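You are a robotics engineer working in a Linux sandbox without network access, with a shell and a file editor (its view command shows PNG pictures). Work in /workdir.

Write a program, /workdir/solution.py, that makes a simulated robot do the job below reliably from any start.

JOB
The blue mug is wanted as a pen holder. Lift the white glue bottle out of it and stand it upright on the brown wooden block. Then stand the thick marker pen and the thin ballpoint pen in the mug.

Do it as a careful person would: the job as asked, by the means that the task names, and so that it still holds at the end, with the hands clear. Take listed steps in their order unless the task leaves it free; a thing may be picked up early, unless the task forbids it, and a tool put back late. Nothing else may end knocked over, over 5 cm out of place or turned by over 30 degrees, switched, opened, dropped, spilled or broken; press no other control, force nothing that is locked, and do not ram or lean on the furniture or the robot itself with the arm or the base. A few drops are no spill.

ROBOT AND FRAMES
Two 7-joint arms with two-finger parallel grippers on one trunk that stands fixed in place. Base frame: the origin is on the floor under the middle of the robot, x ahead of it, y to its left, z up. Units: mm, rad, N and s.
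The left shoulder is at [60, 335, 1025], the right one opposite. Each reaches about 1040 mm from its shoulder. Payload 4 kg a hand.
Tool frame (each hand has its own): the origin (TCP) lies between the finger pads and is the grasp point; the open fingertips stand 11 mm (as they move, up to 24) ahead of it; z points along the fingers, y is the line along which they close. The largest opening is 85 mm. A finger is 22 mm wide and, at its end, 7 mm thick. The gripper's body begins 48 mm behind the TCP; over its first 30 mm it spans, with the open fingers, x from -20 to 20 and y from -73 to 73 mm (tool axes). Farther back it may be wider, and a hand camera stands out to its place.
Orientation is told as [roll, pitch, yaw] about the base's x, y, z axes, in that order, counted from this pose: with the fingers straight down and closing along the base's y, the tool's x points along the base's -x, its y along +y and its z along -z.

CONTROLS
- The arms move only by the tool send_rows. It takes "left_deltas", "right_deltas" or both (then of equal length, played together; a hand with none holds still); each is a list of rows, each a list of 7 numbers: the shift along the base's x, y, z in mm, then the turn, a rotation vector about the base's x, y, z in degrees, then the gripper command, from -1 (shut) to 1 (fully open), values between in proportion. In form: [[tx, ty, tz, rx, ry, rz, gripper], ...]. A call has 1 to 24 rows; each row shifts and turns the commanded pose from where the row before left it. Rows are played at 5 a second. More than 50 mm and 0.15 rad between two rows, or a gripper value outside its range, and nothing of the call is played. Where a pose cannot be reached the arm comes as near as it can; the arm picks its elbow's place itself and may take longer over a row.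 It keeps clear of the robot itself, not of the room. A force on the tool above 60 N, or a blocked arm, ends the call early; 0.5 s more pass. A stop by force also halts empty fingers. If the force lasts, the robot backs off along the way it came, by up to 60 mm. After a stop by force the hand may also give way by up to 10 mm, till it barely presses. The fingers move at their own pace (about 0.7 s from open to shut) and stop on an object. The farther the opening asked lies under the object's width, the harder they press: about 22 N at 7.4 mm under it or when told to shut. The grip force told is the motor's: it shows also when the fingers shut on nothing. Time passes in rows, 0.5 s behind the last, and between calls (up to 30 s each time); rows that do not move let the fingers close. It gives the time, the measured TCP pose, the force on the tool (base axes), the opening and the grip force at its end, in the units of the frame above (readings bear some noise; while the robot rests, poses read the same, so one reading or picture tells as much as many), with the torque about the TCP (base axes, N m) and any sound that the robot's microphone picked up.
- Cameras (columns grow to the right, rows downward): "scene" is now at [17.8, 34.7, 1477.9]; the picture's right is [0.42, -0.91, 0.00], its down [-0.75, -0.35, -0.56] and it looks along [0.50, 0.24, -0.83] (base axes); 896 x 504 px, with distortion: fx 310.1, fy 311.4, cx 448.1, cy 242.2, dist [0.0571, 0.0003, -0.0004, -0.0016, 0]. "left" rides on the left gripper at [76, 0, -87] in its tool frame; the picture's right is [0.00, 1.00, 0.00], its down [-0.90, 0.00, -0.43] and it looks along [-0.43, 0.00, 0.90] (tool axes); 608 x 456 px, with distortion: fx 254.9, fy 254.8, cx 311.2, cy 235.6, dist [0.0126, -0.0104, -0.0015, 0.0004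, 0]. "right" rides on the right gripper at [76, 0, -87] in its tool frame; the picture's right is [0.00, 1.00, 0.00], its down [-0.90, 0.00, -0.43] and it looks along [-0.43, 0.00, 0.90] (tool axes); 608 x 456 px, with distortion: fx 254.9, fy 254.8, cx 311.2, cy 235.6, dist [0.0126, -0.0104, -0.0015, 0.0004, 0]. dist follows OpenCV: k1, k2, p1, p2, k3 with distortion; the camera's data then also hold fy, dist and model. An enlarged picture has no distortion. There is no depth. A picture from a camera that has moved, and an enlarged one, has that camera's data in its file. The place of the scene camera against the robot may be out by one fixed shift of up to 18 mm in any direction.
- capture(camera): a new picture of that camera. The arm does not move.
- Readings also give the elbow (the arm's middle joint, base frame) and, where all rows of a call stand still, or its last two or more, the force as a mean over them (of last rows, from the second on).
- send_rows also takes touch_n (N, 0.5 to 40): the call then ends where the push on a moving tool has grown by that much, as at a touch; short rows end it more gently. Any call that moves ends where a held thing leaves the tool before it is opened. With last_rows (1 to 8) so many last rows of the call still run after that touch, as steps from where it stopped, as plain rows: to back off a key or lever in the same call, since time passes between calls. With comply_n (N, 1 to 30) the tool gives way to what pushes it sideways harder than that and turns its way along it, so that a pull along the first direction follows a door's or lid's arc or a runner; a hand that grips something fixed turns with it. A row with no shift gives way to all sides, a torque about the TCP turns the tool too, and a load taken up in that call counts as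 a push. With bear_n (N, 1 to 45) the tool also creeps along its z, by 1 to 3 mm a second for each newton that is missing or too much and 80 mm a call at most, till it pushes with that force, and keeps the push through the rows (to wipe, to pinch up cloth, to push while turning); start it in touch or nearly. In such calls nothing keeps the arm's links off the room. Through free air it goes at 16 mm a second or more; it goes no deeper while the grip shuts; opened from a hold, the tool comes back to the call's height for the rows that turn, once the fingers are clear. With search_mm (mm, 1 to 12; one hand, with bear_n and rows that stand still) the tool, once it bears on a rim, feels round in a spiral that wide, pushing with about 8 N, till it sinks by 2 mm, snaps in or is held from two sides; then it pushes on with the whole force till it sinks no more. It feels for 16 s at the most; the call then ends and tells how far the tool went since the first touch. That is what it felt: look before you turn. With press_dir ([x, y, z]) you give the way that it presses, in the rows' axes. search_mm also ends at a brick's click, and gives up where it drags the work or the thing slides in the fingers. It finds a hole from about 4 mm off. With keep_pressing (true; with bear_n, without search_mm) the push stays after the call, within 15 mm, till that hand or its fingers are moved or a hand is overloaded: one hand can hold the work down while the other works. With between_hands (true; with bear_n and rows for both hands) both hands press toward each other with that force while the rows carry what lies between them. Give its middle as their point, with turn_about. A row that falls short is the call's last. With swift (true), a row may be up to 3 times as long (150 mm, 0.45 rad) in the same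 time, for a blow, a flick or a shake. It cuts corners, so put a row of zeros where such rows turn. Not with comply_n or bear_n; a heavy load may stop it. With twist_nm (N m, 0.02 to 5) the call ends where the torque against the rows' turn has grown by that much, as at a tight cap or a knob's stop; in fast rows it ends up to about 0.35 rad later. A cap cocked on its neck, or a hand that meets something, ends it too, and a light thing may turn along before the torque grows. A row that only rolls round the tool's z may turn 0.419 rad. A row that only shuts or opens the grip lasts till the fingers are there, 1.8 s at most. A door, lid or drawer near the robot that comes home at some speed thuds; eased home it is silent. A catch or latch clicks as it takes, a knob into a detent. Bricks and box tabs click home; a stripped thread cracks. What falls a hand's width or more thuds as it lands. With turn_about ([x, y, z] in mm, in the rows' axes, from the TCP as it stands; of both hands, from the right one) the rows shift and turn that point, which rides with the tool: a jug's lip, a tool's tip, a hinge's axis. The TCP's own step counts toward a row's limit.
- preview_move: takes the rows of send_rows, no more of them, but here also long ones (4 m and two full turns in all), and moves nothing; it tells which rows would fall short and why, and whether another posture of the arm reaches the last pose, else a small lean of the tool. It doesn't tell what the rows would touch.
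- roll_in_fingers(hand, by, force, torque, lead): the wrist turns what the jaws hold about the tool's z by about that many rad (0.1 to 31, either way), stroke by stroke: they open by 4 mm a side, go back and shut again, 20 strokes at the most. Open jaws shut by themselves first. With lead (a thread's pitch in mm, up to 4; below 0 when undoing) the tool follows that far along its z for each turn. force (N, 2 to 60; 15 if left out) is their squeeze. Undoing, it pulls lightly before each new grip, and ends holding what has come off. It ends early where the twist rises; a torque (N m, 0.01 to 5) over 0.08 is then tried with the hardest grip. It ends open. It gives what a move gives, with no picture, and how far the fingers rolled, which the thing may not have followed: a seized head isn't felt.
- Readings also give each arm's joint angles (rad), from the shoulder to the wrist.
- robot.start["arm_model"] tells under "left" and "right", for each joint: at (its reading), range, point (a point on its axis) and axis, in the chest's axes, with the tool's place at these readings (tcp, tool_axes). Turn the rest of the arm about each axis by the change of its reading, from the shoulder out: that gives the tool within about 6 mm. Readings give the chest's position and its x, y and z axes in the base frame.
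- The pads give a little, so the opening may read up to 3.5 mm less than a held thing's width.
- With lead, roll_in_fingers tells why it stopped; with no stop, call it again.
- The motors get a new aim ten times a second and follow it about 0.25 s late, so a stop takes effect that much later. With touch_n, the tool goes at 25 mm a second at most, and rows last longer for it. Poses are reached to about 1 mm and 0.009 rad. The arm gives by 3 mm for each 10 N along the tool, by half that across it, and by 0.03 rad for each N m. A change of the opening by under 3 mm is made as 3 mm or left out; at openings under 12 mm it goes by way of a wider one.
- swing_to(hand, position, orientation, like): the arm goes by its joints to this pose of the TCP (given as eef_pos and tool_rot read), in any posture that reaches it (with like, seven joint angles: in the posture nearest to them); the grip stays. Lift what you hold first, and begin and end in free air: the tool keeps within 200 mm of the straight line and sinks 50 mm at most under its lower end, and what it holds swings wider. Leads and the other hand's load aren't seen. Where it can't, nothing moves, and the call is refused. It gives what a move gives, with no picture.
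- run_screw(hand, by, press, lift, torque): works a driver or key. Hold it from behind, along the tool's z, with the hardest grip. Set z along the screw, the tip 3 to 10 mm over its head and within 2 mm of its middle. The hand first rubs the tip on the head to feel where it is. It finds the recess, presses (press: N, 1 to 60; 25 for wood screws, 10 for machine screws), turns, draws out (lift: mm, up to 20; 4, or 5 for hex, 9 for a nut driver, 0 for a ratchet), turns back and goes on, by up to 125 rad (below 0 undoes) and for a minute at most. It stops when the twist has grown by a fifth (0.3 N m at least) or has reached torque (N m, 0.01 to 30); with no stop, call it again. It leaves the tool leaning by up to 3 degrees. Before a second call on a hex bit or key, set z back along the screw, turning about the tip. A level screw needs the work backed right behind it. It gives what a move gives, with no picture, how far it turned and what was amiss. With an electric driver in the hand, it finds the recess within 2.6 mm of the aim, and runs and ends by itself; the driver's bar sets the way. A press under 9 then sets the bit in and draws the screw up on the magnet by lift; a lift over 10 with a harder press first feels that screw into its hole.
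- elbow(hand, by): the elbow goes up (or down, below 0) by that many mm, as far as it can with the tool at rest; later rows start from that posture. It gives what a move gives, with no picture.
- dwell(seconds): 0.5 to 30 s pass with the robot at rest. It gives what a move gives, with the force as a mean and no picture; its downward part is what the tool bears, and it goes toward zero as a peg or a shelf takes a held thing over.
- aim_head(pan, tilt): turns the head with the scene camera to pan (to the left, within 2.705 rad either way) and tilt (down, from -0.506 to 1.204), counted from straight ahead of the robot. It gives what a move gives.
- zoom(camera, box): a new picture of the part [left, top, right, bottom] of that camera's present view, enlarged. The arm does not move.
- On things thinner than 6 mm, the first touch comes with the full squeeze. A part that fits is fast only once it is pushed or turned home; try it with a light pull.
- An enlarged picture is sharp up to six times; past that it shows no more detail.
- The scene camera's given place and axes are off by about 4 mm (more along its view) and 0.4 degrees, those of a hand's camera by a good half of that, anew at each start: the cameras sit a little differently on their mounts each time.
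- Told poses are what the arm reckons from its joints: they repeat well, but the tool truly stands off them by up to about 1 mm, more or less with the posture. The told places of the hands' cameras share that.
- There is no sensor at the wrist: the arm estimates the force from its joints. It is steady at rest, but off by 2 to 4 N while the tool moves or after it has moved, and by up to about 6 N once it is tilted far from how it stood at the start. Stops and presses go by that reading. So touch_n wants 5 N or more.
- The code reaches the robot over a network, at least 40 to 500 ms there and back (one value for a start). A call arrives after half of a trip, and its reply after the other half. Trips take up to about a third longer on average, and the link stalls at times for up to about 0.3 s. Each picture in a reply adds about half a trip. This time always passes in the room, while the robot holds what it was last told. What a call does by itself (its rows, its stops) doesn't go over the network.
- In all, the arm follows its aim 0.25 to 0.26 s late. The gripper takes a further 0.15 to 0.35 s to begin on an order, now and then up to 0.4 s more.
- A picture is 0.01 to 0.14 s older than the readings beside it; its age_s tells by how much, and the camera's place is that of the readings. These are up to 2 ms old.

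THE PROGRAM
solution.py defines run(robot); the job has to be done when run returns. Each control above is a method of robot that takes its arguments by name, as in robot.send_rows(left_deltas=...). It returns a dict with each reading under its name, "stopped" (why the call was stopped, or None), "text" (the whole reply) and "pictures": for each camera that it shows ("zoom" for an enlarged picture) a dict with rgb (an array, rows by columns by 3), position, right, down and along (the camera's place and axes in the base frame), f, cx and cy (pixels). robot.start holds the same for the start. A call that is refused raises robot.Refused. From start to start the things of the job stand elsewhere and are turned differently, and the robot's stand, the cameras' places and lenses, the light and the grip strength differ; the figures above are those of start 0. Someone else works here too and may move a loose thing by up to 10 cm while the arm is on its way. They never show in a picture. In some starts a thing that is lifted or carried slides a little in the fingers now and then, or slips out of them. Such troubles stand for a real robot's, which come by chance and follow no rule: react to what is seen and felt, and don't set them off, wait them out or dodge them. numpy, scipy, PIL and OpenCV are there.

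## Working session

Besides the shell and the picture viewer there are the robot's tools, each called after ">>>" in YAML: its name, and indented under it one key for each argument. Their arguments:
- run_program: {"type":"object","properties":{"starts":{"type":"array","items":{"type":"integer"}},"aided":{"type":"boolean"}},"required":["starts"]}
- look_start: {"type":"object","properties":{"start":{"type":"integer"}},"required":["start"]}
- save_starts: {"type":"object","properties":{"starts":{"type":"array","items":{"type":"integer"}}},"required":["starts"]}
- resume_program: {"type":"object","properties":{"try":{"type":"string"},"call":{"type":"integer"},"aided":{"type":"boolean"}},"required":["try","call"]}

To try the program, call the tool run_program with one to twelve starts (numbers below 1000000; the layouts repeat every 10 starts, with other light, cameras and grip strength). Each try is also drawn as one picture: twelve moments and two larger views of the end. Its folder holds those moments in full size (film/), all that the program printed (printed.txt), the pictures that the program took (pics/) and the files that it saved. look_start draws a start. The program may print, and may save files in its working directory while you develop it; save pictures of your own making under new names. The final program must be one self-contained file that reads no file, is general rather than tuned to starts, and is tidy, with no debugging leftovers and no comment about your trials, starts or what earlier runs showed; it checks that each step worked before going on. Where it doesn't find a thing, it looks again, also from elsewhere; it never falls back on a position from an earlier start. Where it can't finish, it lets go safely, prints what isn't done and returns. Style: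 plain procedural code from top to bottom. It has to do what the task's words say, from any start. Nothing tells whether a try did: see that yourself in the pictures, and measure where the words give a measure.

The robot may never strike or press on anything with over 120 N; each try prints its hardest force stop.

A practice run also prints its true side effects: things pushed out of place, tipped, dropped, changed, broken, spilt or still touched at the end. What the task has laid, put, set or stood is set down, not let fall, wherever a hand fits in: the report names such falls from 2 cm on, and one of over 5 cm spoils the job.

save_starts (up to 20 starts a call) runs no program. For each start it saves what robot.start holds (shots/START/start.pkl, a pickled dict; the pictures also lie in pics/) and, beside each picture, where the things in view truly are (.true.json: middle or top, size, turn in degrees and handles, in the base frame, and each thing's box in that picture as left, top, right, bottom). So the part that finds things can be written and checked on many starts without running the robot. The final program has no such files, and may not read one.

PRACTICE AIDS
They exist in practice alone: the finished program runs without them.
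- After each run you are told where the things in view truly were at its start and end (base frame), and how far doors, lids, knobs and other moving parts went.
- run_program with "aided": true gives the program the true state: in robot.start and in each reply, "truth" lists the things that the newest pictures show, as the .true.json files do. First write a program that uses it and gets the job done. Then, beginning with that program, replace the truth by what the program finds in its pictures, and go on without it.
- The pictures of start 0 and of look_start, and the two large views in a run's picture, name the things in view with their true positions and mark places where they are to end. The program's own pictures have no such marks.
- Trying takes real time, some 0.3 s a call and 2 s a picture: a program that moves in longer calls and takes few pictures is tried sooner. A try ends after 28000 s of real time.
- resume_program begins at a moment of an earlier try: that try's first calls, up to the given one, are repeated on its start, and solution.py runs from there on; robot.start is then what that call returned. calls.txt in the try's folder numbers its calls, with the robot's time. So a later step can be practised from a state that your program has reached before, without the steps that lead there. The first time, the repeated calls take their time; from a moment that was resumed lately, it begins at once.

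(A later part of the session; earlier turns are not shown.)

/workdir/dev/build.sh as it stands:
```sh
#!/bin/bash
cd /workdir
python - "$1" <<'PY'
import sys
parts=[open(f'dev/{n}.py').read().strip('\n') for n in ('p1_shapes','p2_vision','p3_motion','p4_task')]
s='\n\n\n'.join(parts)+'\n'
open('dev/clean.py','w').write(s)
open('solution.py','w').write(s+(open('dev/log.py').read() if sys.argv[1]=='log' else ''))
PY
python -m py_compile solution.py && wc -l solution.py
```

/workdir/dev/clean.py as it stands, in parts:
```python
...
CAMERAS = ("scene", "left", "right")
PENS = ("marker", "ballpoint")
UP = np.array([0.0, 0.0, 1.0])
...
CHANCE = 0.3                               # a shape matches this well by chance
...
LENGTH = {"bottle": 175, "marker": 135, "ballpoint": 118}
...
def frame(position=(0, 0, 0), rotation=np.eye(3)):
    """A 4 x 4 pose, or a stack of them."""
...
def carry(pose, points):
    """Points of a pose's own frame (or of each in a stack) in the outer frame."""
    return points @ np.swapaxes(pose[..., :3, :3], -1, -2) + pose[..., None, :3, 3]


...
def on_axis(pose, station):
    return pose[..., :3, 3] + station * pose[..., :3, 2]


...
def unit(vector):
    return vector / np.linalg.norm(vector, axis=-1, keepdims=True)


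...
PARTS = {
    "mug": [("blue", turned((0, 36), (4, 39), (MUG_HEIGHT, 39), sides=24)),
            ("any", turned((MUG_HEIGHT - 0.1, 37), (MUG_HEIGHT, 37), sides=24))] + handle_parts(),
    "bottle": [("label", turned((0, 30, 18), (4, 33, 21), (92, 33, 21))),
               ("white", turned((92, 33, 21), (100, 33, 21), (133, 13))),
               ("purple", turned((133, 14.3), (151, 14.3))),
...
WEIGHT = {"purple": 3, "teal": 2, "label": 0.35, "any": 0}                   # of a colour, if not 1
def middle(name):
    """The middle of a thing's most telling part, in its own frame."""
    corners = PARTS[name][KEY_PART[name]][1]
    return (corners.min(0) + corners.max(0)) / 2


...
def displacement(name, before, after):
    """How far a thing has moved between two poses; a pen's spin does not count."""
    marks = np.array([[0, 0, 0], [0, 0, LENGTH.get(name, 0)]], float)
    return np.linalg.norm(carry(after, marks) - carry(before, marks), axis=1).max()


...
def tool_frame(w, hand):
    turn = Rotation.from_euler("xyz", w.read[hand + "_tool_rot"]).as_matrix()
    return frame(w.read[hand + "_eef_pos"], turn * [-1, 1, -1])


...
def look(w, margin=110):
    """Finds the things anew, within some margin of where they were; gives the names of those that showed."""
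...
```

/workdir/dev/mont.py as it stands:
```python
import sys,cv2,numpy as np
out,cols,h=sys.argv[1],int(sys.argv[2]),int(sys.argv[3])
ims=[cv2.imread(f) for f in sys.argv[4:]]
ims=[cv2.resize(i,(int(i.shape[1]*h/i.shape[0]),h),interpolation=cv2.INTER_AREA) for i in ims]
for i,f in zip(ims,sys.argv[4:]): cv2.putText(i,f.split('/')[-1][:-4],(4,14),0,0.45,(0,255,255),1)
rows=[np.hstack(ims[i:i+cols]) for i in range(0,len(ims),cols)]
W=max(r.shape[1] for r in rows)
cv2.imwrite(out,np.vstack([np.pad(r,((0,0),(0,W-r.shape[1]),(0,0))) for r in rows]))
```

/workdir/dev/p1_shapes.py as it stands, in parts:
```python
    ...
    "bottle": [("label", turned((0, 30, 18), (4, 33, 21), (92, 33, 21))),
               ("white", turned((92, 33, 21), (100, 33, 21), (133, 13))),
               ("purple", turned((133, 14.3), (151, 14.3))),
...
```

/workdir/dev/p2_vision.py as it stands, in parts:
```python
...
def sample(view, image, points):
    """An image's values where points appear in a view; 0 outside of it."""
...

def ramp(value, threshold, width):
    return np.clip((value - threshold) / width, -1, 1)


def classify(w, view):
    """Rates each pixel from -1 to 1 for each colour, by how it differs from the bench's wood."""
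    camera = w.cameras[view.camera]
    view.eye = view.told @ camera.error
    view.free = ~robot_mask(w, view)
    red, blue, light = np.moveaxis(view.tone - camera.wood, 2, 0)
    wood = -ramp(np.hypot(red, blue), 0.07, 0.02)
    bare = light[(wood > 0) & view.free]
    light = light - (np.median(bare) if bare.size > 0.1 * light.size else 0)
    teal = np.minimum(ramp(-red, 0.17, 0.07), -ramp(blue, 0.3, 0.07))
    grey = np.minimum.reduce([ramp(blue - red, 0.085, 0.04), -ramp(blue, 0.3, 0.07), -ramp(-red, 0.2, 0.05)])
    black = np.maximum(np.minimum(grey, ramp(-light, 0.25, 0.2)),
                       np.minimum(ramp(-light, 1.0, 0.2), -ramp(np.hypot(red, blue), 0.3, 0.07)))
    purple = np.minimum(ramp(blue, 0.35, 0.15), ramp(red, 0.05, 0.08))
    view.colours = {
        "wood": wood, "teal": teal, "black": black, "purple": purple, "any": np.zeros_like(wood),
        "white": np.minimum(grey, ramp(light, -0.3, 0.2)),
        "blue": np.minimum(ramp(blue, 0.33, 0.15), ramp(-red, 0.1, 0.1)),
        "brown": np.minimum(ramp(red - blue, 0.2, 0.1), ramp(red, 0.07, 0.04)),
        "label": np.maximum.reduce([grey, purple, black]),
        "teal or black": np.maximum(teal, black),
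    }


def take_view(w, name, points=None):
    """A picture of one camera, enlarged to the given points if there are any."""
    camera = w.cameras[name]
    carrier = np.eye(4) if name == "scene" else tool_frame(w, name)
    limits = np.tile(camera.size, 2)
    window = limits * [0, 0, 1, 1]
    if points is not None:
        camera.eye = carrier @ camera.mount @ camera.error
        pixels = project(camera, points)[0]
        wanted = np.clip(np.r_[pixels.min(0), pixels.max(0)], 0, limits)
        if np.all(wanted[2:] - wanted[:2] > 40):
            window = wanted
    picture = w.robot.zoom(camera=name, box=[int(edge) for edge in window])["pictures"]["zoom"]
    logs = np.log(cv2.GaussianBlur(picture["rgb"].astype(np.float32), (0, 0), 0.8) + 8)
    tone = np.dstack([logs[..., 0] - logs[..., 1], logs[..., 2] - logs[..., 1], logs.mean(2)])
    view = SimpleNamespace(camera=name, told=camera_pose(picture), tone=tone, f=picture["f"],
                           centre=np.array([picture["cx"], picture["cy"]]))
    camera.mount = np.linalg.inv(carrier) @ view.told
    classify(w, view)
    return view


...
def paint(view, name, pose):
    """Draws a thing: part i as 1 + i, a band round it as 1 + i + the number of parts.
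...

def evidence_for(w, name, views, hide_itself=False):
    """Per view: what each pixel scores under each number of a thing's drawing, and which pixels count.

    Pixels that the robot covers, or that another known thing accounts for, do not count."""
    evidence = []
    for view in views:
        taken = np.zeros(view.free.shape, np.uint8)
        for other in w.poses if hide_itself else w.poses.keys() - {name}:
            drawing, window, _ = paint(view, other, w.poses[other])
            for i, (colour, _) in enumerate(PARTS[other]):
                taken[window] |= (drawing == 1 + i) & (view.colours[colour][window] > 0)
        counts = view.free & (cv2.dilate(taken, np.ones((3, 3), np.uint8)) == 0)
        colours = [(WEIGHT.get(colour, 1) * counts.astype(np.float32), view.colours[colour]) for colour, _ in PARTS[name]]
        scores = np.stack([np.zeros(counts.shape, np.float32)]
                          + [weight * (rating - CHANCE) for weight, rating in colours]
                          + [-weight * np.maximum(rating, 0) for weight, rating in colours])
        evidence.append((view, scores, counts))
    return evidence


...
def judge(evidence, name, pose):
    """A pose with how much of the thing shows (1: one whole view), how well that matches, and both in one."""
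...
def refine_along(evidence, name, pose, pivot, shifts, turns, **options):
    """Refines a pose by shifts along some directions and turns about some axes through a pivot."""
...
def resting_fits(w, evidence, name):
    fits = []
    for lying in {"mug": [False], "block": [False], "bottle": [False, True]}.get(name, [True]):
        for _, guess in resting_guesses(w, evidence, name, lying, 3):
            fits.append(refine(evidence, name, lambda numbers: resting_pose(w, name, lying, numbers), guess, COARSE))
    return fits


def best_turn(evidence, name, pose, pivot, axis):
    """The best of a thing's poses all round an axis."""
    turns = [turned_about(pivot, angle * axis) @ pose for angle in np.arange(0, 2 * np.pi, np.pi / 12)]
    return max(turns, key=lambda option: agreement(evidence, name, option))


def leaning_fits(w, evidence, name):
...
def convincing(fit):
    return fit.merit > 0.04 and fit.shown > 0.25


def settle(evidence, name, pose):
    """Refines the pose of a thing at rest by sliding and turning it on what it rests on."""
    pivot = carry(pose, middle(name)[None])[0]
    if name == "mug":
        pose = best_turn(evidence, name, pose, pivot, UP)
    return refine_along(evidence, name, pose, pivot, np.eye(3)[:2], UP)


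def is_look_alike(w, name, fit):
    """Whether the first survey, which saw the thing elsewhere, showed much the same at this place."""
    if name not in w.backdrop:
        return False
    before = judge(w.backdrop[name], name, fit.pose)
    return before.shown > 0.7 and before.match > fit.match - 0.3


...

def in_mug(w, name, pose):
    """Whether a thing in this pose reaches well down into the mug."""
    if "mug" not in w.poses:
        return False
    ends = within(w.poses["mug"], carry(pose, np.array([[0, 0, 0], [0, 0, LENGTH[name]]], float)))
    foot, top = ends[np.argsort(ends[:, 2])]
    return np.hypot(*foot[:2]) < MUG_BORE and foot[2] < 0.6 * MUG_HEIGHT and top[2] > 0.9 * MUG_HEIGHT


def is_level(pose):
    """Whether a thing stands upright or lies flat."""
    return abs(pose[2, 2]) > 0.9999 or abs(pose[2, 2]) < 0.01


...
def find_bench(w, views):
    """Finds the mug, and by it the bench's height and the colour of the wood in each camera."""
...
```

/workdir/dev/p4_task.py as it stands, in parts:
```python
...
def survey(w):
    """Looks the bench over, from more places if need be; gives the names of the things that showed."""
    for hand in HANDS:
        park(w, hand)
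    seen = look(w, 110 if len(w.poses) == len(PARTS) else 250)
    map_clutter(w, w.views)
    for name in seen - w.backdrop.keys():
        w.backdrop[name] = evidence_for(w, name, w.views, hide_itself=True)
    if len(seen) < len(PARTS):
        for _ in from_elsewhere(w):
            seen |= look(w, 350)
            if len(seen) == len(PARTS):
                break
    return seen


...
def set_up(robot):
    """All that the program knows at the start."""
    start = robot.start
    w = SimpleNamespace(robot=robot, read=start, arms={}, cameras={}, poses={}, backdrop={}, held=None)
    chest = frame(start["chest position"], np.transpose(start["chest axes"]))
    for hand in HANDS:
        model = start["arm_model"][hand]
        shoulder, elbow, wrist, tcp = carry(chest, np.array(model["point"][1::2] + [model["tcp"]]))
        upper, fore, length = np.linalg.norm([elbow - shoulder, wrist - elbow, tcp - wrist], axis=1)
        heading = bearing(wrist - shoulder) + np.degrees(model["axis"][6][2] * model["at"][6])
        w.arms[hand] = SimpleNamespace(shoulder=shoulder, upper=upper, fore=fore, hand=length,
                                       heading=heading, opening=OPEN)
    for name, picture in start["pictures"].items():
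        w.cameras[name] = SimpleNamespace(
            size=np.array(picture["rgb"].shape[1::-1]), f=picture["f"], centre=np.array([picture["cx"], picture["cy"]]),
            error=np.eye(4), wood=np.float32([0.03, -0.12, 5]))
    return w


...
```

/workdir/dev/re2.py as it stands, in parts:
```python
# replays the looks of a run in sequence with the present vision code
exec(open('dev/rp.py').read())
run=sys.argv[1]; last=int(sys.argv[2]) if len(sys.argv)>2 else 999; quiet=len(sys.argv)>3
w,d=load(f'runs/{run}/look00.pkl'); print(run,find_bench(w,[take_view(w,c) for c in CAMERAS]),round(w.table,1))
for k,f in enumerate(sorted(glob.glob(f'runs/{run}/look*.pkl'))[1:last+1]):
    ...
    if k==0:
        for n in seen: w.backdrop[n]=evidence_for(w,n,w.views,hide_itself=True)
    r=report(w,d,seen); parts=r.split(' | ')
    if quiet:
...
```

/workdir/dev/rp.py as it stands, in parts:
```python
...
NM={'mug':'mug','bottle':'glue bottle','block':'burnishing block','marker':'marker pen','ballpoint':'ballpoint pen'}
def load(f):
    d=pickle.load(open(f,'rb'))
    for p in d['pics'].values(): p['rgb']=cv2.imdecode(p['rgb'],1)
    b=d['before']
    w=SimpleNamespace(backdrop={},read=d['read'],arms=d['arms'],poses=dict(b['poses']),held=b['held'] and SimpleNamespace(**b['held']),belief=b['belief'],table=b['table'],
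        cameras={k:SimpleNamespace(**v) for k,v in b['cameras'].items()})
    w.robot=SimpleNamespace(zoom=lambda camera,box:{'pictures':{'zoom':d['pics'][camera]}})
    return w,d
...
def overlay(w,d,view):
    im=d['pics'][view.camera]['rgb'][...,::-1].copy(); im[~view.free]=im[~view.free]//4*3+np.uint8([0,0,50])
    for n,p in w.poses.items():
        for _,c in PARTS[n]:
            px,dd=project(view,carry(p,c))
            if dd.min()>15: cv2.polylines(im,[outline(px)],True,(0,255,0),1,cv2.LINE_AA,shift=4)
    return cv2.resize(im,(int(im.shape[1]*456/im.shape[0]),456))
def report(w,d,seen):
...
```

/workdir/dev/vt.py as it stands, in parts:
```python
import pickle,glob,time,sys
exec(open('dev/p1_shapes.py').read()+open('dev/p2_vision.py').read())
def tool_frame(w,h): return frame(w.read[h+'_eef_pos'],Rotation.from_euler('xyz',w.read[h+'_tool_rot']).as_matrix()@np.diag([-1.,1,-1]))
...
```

View /workdir/my/a.png

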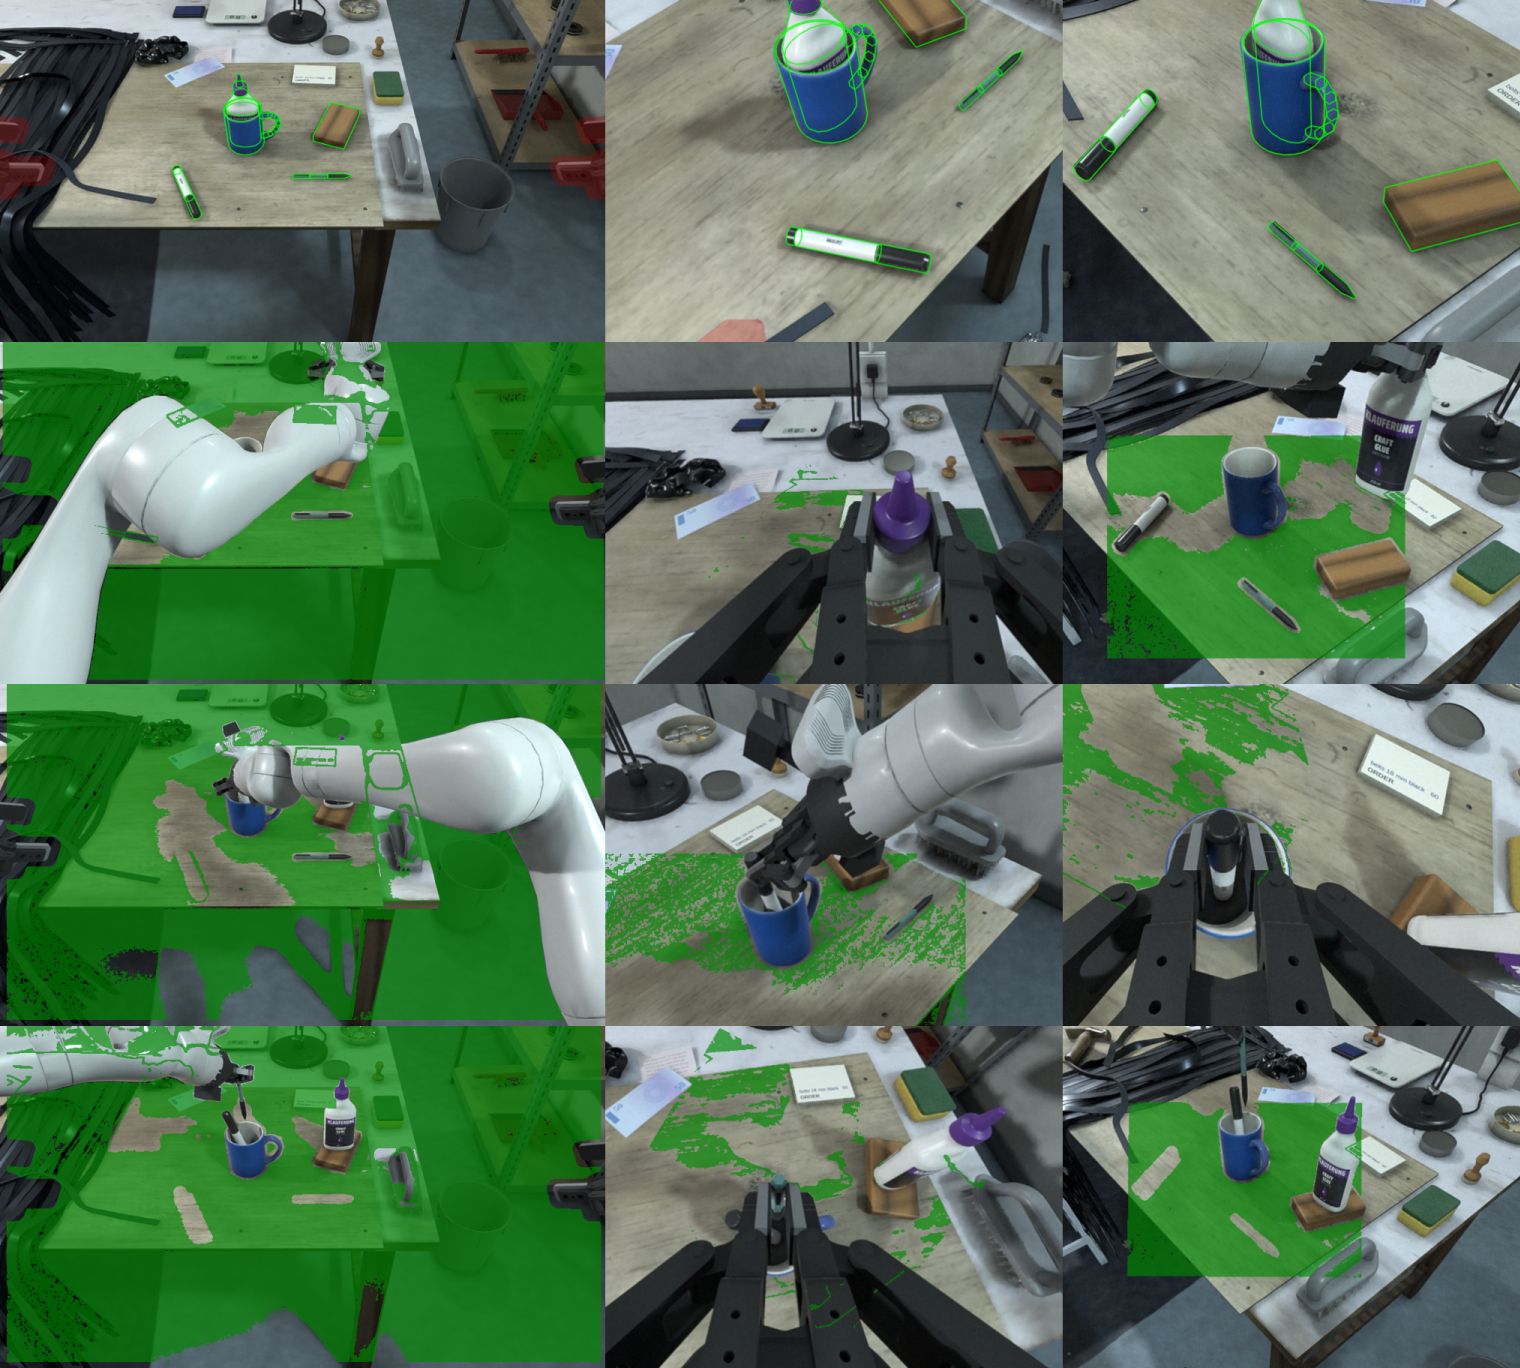

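```bash
cd /workdir; python - <<'E'
import re
p='dev/p2_vision.py'; s=open(p).read()
s=s.replace('''        "teal or black": np.maximum(teal, black),
    }
''','''        "teal or black": np.maximum(teal, black),
    }
    backdrop = w.backdrops.get(view.camera)
    if backdrop and np.linalg.norm((backdrop.eye - view.told)[:3, 3]) < 4:
        # A colour tells nothing where the background has it too.
        pixels = np.dstack(np.indices(wood.shape)[::-1])
        rays = np.dstack([(pixels - view.centre) / view.f, np.ones(wood.shape)])
        behind = sample(backdrop, backdrop.colours, carry(view.told, 600 * rays))
        for i, (colour, rating) in enumerate(view.colours.items()):
            view.colours[colour] = np.where(behind[..., i], np.minimum(rating, CHANCE), rating)
''')
s=s.replace('''def evidence_for(w, name, views, hide_itself=False):''','''def backdrop_of(w, view):
    """Which colours a view shows where, leaving out the robot and the things."""
    bare = view.free.copy()
    for name, pose in w.poses.items():
        drawing, window, _ = paint(view, name, pose)
        bare[window] &= drawing == 0
    colours = [cv2.dilate(rating, np.ones((3, 3), np.uint8)) > CHANCE for rating in view.colours.values()]
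    return SimpleNamespace(eye=view.told, f=view.f, centre=view.centre, colours=np.dstack(colours) & bare[..., None])


def evidence_for(w, name, views):''')
s=s.replace("w.poses if hide_itself else w.poses.keys() - {name}","w.poses.keys() - {name}")
s=s.replace('''        colours = [(WEIGHT.get(colour, 1) * counts.astype(np.float32), view.colours[colour]) for colour, _ in PARTS[name]]
        scores = np.stack([np.zeros(counts.shape, np.float32)]
                          + [weight * (rating - CHANCE) for weight, rating in colours]
                          + [-weight * np.maximum(rating, 0) for weight, rating in colours])
''','''        inside = [WEIGHT.get(colour, 1) * (view.colours[colour] - CHANCE) * counts for colour, _ in PARTS[name]]
        scores = np.stack([np.zeros_like(inside[0])] + inside + [-np.maximum(score, 0) for score in inside])
''')
a=s.index('def is_look_alike'); b=s.index('def in_mug')
s=s[:a]+'''def likeliest(name, expected, fits):
    """The best fit, given that a thing is more likely to be near where it is expected."""
    return max(fits, key=lambda fit: fit.merit - min(0.008 * displacement(name, expected, fit.pose), 0.25))


def find(w, name, views):
    """Searches the pictures for a thing that is not in a hand, and notes its pose if it shows."""
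    evidence = evidence_for(w, name, views)
    fits = [judge(evidence, name, w.poses[name]), settle(evidence, name, w.poses[name])] if name in w.poses else []
    if not (fits and fits[1].match > 0.6 and fits[1].shown > 1 and is_level(fits[1].pose)):
        fits += resting_fits(w, evidence, name)
        if name in PENS and "mug" in w.poses:
            fits += leaning_fits(w, evidence, name)
    if not fits:
        return False
    if name in w.poses and fits[0].merit > -0.05:
        # Unless its place shows empty, a likeness elsewhere must not move a thing.
        fits = [fit for fit in fits if displacement(name, w.poses[name], fit.pose) < 70]
    best = max(fits, key=lambda fit: fit.merit)
    if name == "mug":
        fits.append(settle(evidence, name, best.pose))
    elif name in LENGTH and best.shown > 1.5 and best.match < 0.5:
        askew = refine_along(evidence, name, best.pose, on_axis(best.pose, LENGTH[name] / 2), np.eye(3), np.eye(3))
        if askew.match > best.match + 0.2:
            fits.append(askew)
    best = likeliest(name, w.poses.get(name, best.pose), fits)
    if convincing(best):
        w.poses[name] = best.pose
    return convincing(best)


def find_held(w, views):
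    """Finds how the held thing sits in the fingers, if it has plainly slid or swung between them."""
    name, tool = w.held.name, tool_frame(w, w.held.hand)
    evidence = evidence_for(w, name, views)
    pads, axes = on_axis(tool, 15), tool[:3, :3].T
    pose = w.poses[name]
    fits = [judge(evidence, name, pose), refine_along(evidence, name, pose, pads, axes, axes[1])]
    if fits[0].match < CHANCE:
        fits.append(refine_along(evidence, name, best_turn(evidence, name, pose, pads, axes[1]), pads, axes, axes[1]))
    best = likeliest(name, pose, fits)
    if convincing(best) and best.match > fits[0].match + 0.08:
        w.poses[name], w.held.grip = best.pose, np.linalg.inv(tool) @ best.pose


'''+s[b:]
open(p,'w').write(s)
p='dev/p4_task.py'; s=open(p).read()
s=s.replace('''    for name in seen - w.backdrop.keys():
        w.backdrop[name] = evidence_for(w, name, w.views, hide_itself=True)
''','''    if len(seen) == len(PARTS) and not w.backdrops:
        w.backdrops = {name: backdrop_of(w, take_view(w, name)) for name in CAMERAS}
''').replace("backdrop={}","backdrops={}")
open(p,'w').write(s)
s=open('dev/rp.py').read().replace("backdrop={}","backdrops={}"); open('dev/rp.py','w').write(s)
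s=open('dev/re2.py').read()
s=s.replace("print(run,find_bench(w,[take_view(w,c) for c in CAMERAS]),round(w.table,1))","V0=[take_view(w,c) for c in CAMERAS]; print(run,find_bench(w,V0),round(w.table,1))")
s=s.replace("        for n in seen: w.backdrop[n]=evidence_for(w,n,w.views,hide_itself=True)","        for x in V0: x.eye=x.told@w.cameras[x.camera].error\n        w.backdrops={x.camera:backdrop_of(w,x) for x in V0}")
s=s.replace("    r=report(w,d,seen)","    cv2.imwrite(f'my/re{k+1:02d}.jpg',np.hstack([overlay(w,d,x) for x in w.views]))\n    r=report(w,d,seen)")
open('dev/re2.py','w').write(s)
E
bash dev/build.sh log; time python dev/re2.py 012_start41 999 q
```

```text
1239 solution.py
012_start41 True 766.0
3 bot held m0.59 s1.5 d[-2,1,-4] e90
4 bot held m0.41 s1.1 d[-1,0,-3] e87
5 bot held m0.59 s1.0 d[31,2,110] | blo UNSEEN m0.30 s1.6 d[2,2,-2] e-72
6 bot held m0.46 s1.0 d[12,-1,-21] e89
7 bot held m0.39 s1.0 d[15,0,-21] e80
8 bot held m0.59 s0.9 d[25,2,109] e-75
9 bot held m0.63 s1.9 d[-9,1,-3] e33
10 bot held m0.65 s1.1 d[37,-8,-1] e52
11 bot held m0.56 s1.3 d[36,-7,-9] e63
12 bot held m0.64 s1.1 d[38,-8,-1] e51
13 bot held m0.54 s1.5 d[0,-1,-7] e87
14 bot held m0.53 s1.4 d[1,-2,-5] e87
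15 bot held m0.56 s1.3 d[1,-2,-6] e87
16 bot held m0.53 s1.3 d[1,-2,-3] e88
17 bot held m0.37 s1.1 d[2,-2,-2] e88
18 bot held m0.50 s1.5 d[1,-2,-2] e86
19 bot held m0.37 s1.2 d[1,-1,-2] e88
20 bot held m0.50 s1.5 d[1,-2,-2] e87
21 bot held m0.48 s1.4 d[1,-1,-1] e89
22 bot held m0.47 s1.3 d[1,-1,-2] e89
23 bot held m0.38 s1.2 d[1,-3,-2] e89
24 bot held m0.52 s1.5 d[1,-2,-1] e86
25 bot held m0.50 s1.4 d[1,-2,-3] e87
26 bot held m0.50 s1.4 d[1,-3,-1] e88
27 bot m0.71 s2.2 d[1,3,-7] 
28 bot m0.70 s2.1 d[1,0,-8] 
29 bot held m0.50 s1.4 d[1,0,-8] e90
30 bot held m0.42 s1.1 d[2,0,-4] e88
31 mug m0.79 s1.0 d[-14,8,-2] | bot held m0.59 s0.9 d[2,-1,-5] e89
32 mug m0.79 s0.4 d[-10,3,-2] | bot held m0.67 s0.8 d[1,0,-6] | mar UNSEEN m0.44 s0.3 d[-1,-2,-2] e89
38 blo m0.79 s0.8 d[6,-3,0] | bal m0.78 s1.2 d[2,-8,0] 
39 mug m0.80 s0.6 d[-12,30,-1] | bot m0.47 s2.0 d[0,10,0] 
40 mug m0.81 s1.1 d[16,11,0] | bot m0.37 s1.9 d[-10,24,0] | mar held m0.66 s1.2 d[-2,-1,0] e-0
41 mug m0.77 s1.5 d[17,11,0] | mar held m0.53 s1.3 d[3,2,-4] e82
42 bot UNSEEN m0.63 s0.1 d[2,0,0] | mar held m0.55 s0.8 d[1,2,-6] e81
46 mar UNSEEN m0.52 s0.2 d[0,0,0] | bal held m0.54 s1.5 d[-1,-1,2] e0
47 bal held m0.56 s1.5 d[0,1,2] e-86
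48 mar m0.56 s0.8 d[3,-8,-1] | bal held m0.40 s0.6 d[1,1,1] e-86
49 bal m0.57 s0.5 d[-39,-3,2] 
real	1m9.439s
user	1m7.352s
sys	0m1.662s
```

```bash
cd /workdir; python dev/mont.py my/a.png 1 380 my/re04.jpg my/re05.jpg my/re39.jpg my/re40.jpg
```

```text
(no output)
```

View /workdir/my/a.png

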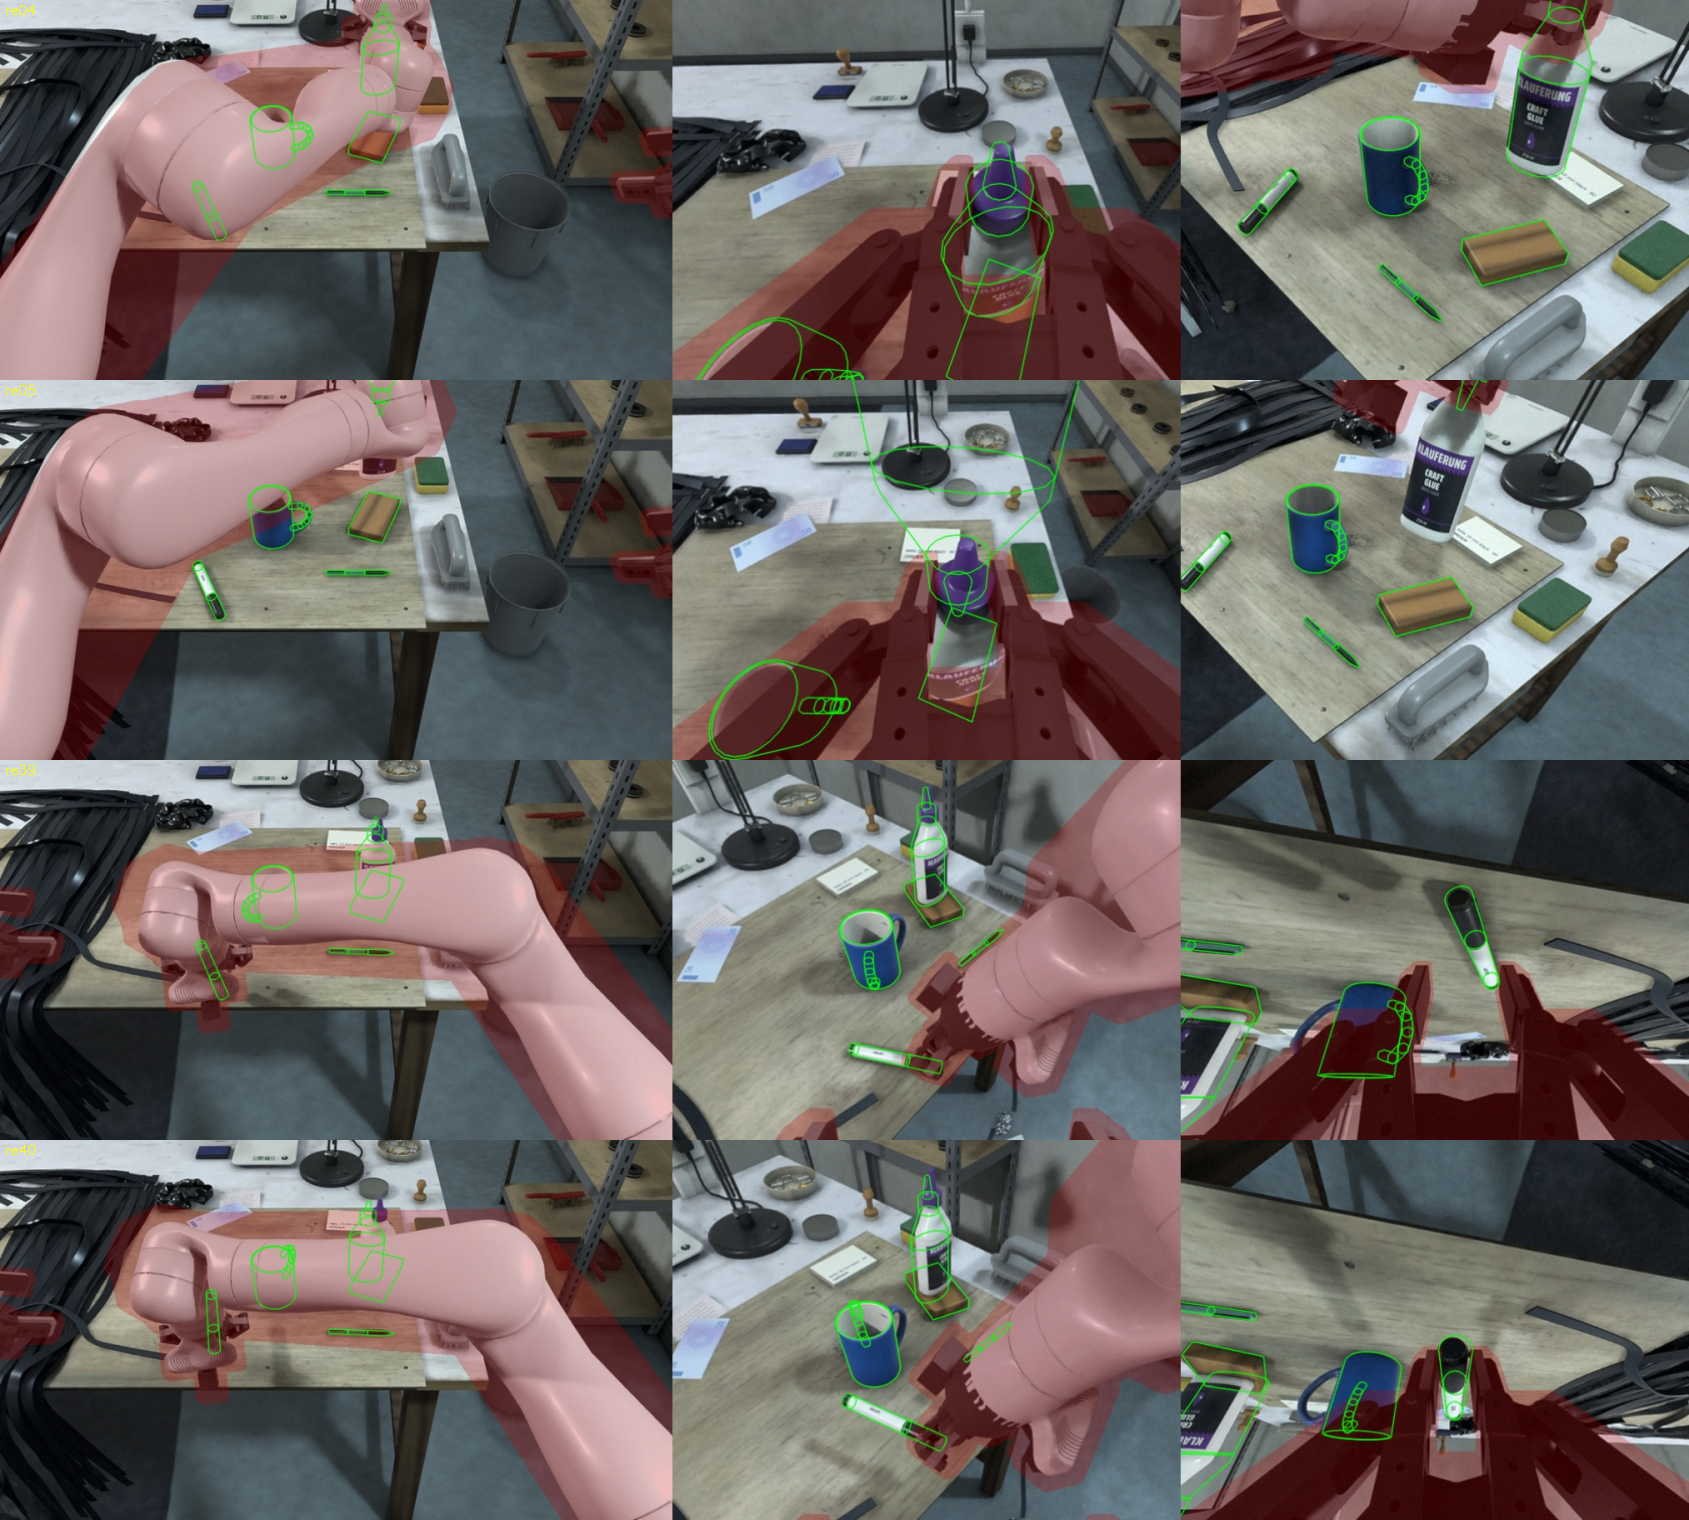

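```bash
cd /workdir; python - <<'E'
p='dev/p2_vision.py'; s=open(p).read()
a=s.index('    purple = np.minimum(ramp(blue, 0.35'); b=s.index('def take_view')
s=s[:a]+'''    view.greys = np.dstack([np.minimum(grey, ramp(light, -0.3, 0.2)), black, np.maximum(grey, black)])
    if w.backdrop:
        # A shade of grey tells nothing where the background has it too.
        telling = sample(w.backdrop, w.backdrop.telling, bench_points(w, view))
        view.greys = np.where(telling, view.greys, np.minimum(view.greys, CHANCE))
    white, black, grey = np.moveaxis(view.greys, 2, 0)
    purple = np.minimum(ramp(blue, 0.35, 0.15), ramp(red, 0.05, 0.08))
    view.colours = {
        "wood": wood, "teal": teal, "white": white, "black": black, "purple": purple, "any": np.zeros_like(wood),
        "blue": np.minimum(ramp(blue, 0.33, 0.15), ramp(-red, 0.1, 0.1)),
        "brown": np.minimum(ramp(red - blue, 0.2, 0.1), ramp(red, 0.07, 0.04)),
        "label": np.maximum(grey, purple),
        "teal or black": np.maximum(teal, black),
    }


'''+s[b:]
s=s.replace('''def ramp(value''','''def bench_points(w, view):
    """Where each pixel's line of sight meets the plane of the bench."""
    pixels = np.dstack(np.indices(view.tone.shape[:2])[::-1])
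    rays = np.dstack([(pixels - view.centre) / view.f, np.ones(pixels.shape[:2])]) @ view.eye[:3, :3].T
    return view.eye[:3, 3] + rays * (w.table - view.eye[2, 3]) / np.minimum(rays[..., 2:], -0.01)


def ramp(value''')
a=s.index('def backdrop_of'); b=s.index('def evidence_for')
s=s[:a]+'''def keep_backdrop(w, view):
    """Notes from a view where each shade of grey stands out from what is behind the things."""
    view.telling = (cv2.dilate(view.greys, np.ones((5, 5), np.uint8)) <= CHANCE) | ~view.free[..., None]
    for name, pose in w.poses.items():
        drawing, window, _ = paint(view, name, pose)
        view.telling[window][drawing > 0] = True
    w.backdrop = view


'''+s[b:]
s=s.replace('''    pivot = carry(pose, middle(name)[None])[0]
    if name == "mug":
        pose = best_turn(evidence, name, pose, pivot, UP)
    return refine_along(evidence, name, pose, pivot, np.eye(3)[:2], UP)
''','''    return refine_along(evidence, name, pose, carry(pose, middle(name)[None])[0], np.eye(3)[:2], UP)
''')
s=s.replace('''    if name == "mug":
        fits.append(settle(evidence, name, best.pose))
''','''    if name == "mug" and best.shown > 1.8:
        fits.append(settle(evidence, name, best_turn(evidence, name, best.pose, best.pose[:3, 3], UP)))
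''')
open(p,'w').write(s)
p='dev/p4_task.py'; s=open(p).read()
s=s.replace('''    if len(seen) == len(PARTS) and not w.backdrops:
        w.backdrops = {name: backdrop_of(w, take_view(w, name)) for name in CAMERAS}
''','''    if len(seen) == len(PARTS) and not w.backdrop:
        keep_backdrop(w, w.views[0])
''').replace("backdrops={}","backdrop=None")
open(p,'w').write(s)
s=open('dev/rp.py').read().replace("backdrops={}","backdrop=None"); open('dev/rp.py','w').write(s)
s=open('dev/re2.py').read()
s=s.replace("        for x in V0: x.eye=x.told@w.cameras[x.camera].error\n        w.backdrops={x.camera:backdrop_of(w,x) for x in V0}","        keep_backdrop(w,w.views[0])")
open('dev/re2.py','w').write(s)
E
bash dev/build.sh log; (python dev/re2.py 012_start43 999 q > my/43.txt &) ; time python dev/re2.py 012_start41 999 q; cat my/43.txt
```

```text
1239 solution.py
012_start41 True 766.0
3 bot held m0.60 s1.5 d[-2,1,-4] e90
4 bot held m0.42 s1.1 d[-1,0,-3] e87
5 bot held m0.31 s1.4 d[-3,-1,-3] e82
6 bot held m0.54 s0.9 d[-2,-1,-2] e87
7 bot held m0.45 s1.0 d[-1,0,-4] e82
8 bot held m0.27 s1.5 d[-2,0,-4] e84
9 bot held m0.57 s1.8 d[-4,1,0] e42
10 bot held m0.65 s1.2 d[39,-8,-3] e52
11 bot held m0.56 s1.3 d[37,-7,-11] e63
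12 bot held m0.65 s1.1 d[39,-8,-2] e51
13 bot held m0.53 s1.5 d[4,-2,-10] e87
14 bot held m0.53 s1.5 d[5,-3,-9] e87
15 bot held m0.55 s1.4 d[4,-2,-9] e87
16 bot held m0.59 s1.3 d[1,-1,-9] e89
17 bot held m0.68 s1.1 d[42,-4,-4] e52
18 bot held m0.54 s1.5 d[-2,-1,-6] e84
19 bot held m0.39 s1.2 d[-1,-1,-6] e89
20 bot held m0.54 s1.4 d[-1,-1,-6] e85
21 bot held m0.52 s1.3 d[-1,0,-5] e89
22 bot held m0.51 s1.3 d[-1,-1,-6] e89
23 bot held m0.41 s1.2 d[-1,-2,-6] e89
24 bot held m0.58 s1.5 d[-1,-1,-5] e85
25 bot held m0.57 s1.4 d[-1,-1,-7] e89
26 bot held m0.56 s1.4 d[-1,-2,-5] e90
27 bot m0.72 s2.2 d[1,3,-7] 
28 bot m0.70 s2.1 d[1,0,-7] 
29 bot held m0.51 s1.4 d[1,0,-8] e90
30 bot held m0.44 s1.1 d[2,0,-4] e88
31 mug m0.79 s1.0 d[-13,5,-2] | bot held m0.60 s0.9 d[2,-1,-5] e89
32 mug m0.77 s0.4 d[-13,5,-2] | bot held m0.67 s0.8 d[1,0,-6] | mar UNSEEN m0.44 s0.3 d[-2,-2,-2] e89
38 blo m0.73 s0.9 d[5,-1,0] | bal m0.76 s1.2 d[2,-7,0] 
39 mug m0.79 s0.5 d[-11,30,0] 
40 mug m0.80 s1.0 d[-16,29,0] | mar held m0.70 s1.2 d[1,-3,-1] e1
41 mug m0.80 s1.5 d[-17,21,0] | mar held m0.52 s1.2 d[2,0,-3] e82
42 mug m0.84 s1.4 d[-16,22,0] | bot UNSEEN m0.52 s0.1 d[1,2,1] | mar held m0.55 s0.8 d[1,0,-4] e81
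45 mar m0.59 s0.4 d[1,-5,0] 
46 mar UNSEEN m0.51 s0.2 d[1,-5,0] | bal held m0.59 s1.4 d[2,2,-1] e0
47 bal held m0.55 s1.5 d[0,0,4] e-86
48 mar m0.57 s0.9 d[7,-2,1] | bal held m0.43 s0.6 d[0,0,3] e-86
real	1m7.870s
user	1m5.776s
sys	0m1.433s
```

```bash
cd /workdir; cat my/43.txt; cat > dev/sc.py <<'E'
# score map of one thing in one look (poses from the run's own state); usage: run look name
exec(open('dev/rp.py').read())
run,name=sys.argv[1],sys.argv[2]
w0,d0=load(f'runs/{run}/look01.pkl'); look(w0); keep_backdrop(w0,w0.views[0])
rows=[]
for k in sys.argv[3:]:
    w,d=load(f'runs/{run}/look{int(k):02d}.pkl'); w.backdrop=w0.backdrop
    views=[take_view(w,c) for c in CAMERAS]
    if w.held and w.held.name==name:
        pose=tool_frame(w,w.held.hand)@w.held.grip
        if name=='bottle':
            t=d['truth'][NM[name]]; print(t)
            tool=tool_frame(w,w.held.hand); cap=on_axis(pose,142); ax=unit(cap-np.array(t['centre']))
            turn=Rotation.align_vectors([ax],[pose[:3,2]])[0].as_matrix()@pose[:3,:3]
            pose=frame(np.array(t['centre'])-87.5*ax+(w.table-765)*UP,turn)
    else: pose=d['after'][name]
    w.poses[name]=pose
    ev=evidence_for(w,name,views); ims=[]
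    for e in ev:
        view,scores,counts=e; f=judge([e],name,pose); print(k,view.camera,f'm{f.match:.2f} s{f.shown:.2f} merit{f.merit:.2f}')
        drawing,window,area=paint(view,name,pose)
        im=d['pics'][view.camera]['rgb'][...,::-1].copy()
        if drawing.size==0: continue
        sc=np.take_along_axis(scores[(slice(None),)+window],drawing[None],0)[0]
        crop=im[window].copy(); col=crop.copy(); col[...,1]=np.clip(col[...,1]/2+sc*200,0,255); col[...,2]=np.clip(col[...,2]/2-sc*200,0,255); col[...,0]//=2
        both=np.hstack([crop,col]); ims.append(cv2.resize(both,(int(both.shape[1]*400/both.shape[0]),400)))
    rows.append(np.hstack(ims))
W=max(r.shape[1] for r in rows)
cv2.imwrite('my/a.png',np.vstack([np.pad(r,((0,0),(0,W-r.shape[1]),(0,0))) for r in rows]))
E
python dev/sc.py 012_start41 bottle 5 17
```

```text
{'name': 'glue bottle', 'centre': [853.0, -75.0, 986.0], 'size': [66.0, 42.0, 175.0], 'yaw': -76.0, 'tilt': 8, 'foot_top_z': [895.0, 1077.0]}
5 scene m-0.71 s0.01 merit-0.01
5 left m0.04 s0.73 merit-0.19
5 right m0.04 s0.70 merit-0.18
{'name': 'glue bottle', 'centre': [853.0, 245.0, 975.0], 'size': [66.0, 42.0, 175.0], 'yaw': -83.0, 'tilt': 3, 'foot_top_z': [887.0, 1064.0]}
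17 scene m0.29 s0.19 merit-0.00
17 left m0.37 s0.74 merit0.05
17 right m0.25 s1.00 merit-0.05
```

View /workdir/my/a.png

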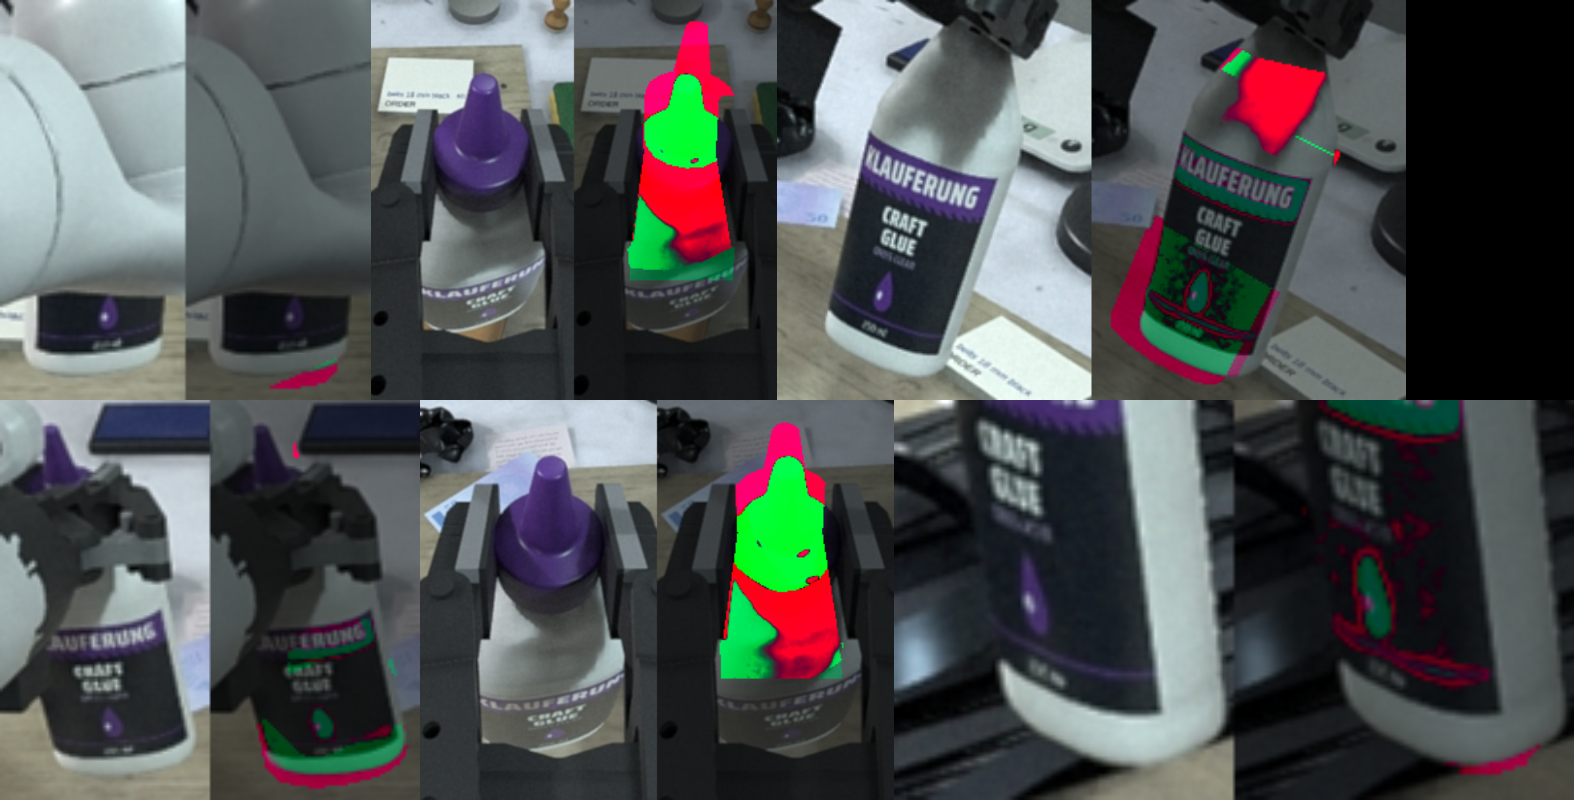

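```bash
cd /workdir; sed -i 's/("white", turned((92, 33, 21)/("label", turned((92, 33, 21)/' dev/p1_shapes.py; bash dev/build.sh log; cat my/43.txt; (python dev/re2.py 012_start40 999 q > my/40.txt &) ; time python dev/re2.py 012_start41 999 q; sleep 15; cat my/40.txt
```

```text
1239 solution.py
012_start41 True 766.0
3 bot held m0.62 s1.5 d[3,-3,-14] e86
4 bot held m0.67 s1.1 d[5,-3,-14] e89
5 bot held m0.57 s1.2 d[1,-3,-14] e78
6 bot held m0.78 s1.0 d[2,-2,-17] e80
7 bot held m0.65 s1.0 d[5,0,-19] e90
8 bot held m0.56 s1.4 d[1,-1,-19] e77
9 bot held m0.52 s1.8 d[-8,0,-5] e35
10 bot held m0.59 s1.5 d[22,-6,-20] e78
11 bot held m0.53 s1.6 d[17,-4,-25] e88
12 bot held m0.62 s1.5 d[23,-6,-21] e76
13 bot held m0.60 s1.5 d[7,-2,-14] e87
14 bot held m0.60 s1.4 d[7,-3,-12] e87
15 bot held m0.61 s1.4 d[7,-3,-13] e87
16 bot held m0.56 s1.4 d[7,-4,-10] e89
17 bot held m0.52 s1.4 d[9,-2,-10] e88
18 bot held m0.60 s1.5 d[7,-2,-10] e86
19 bot held m0.53 s1.4 d[8,-2,-9] e88
20 bot held m0.60 s1.5 d[7,-2,-10] e86
21 bot held m0.58 s1.4 d[8,-2,-9] e89
22 bot held m0.59 s1.3 d[8,-2,-9] e89
23 bot held m0.58 s1.5 d[16,-4,-17] e84
24 bot held m0.58 s1.5 d[6,-3,-12] e86
25 bot held m0.57 s1.5 d[7,-2,-12] e87
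26 bot held m0.57 s1.5 d[8,-3,-11] e88
27 bot m0.64 s2.2 d[1,3,-7] 
28 bot m0.65 s2.0 d[-1,-1,-7] 
29 bot held m0.63 s1.4 d[8,-3,-12] e89
30 bot held m0.65 s1.1 d[10,-3,-8] e87
31 mug m0.78 s1.0 d[-15,7,-1] | bot held m0.64 s0.9 d[9,-3,-10] e90
32 mug m0.75 s0.3 d[-15,7,-1] | bot held m0.63 s0.9 d[9,-3,-10] e88
38 blo m0.78 s0.8 d[5,-3,0] | bal m0.76 s1.1 d[2,-7,0] 
39 mug m0.77 s0.5 d[16,7,0] 
40 mug m0.81 s1.0 d[-15,26,0] | mar held m0.70 s1.2 d[0,-2,-1] e1
41 mug m0.80 s1.5 d[-16,22,0] | mar held m0.45 s1.2 d[-1,1,0] e81
42 mug m0.84 s1.4 d[-16,22,0] | bot UNSEEN m0.53 s0.1 d[2,1,1] | mar held m0.42 s0.8 d[-3,1,-1] e80
46 mug m0.69 s0.6 d[6,-2,0] | mar UNSEEN m0.55 s0.2 d[-1,-3,0] | bal held m0.58 s1.4 d[2,2,-1] e-0
47 bal held m0.56 s1.5 d[-1,-1,0] e-87
48 mar m0.55 s0.8 d[2,-9,-2] | bal held m0.46 s0.6 d[0,-1,0] e-86
49 mar m0.54 s1.0 d[1,-5,-2] 
real	1m23.571s
user	1m6.607s
sys	0m1.745s
```

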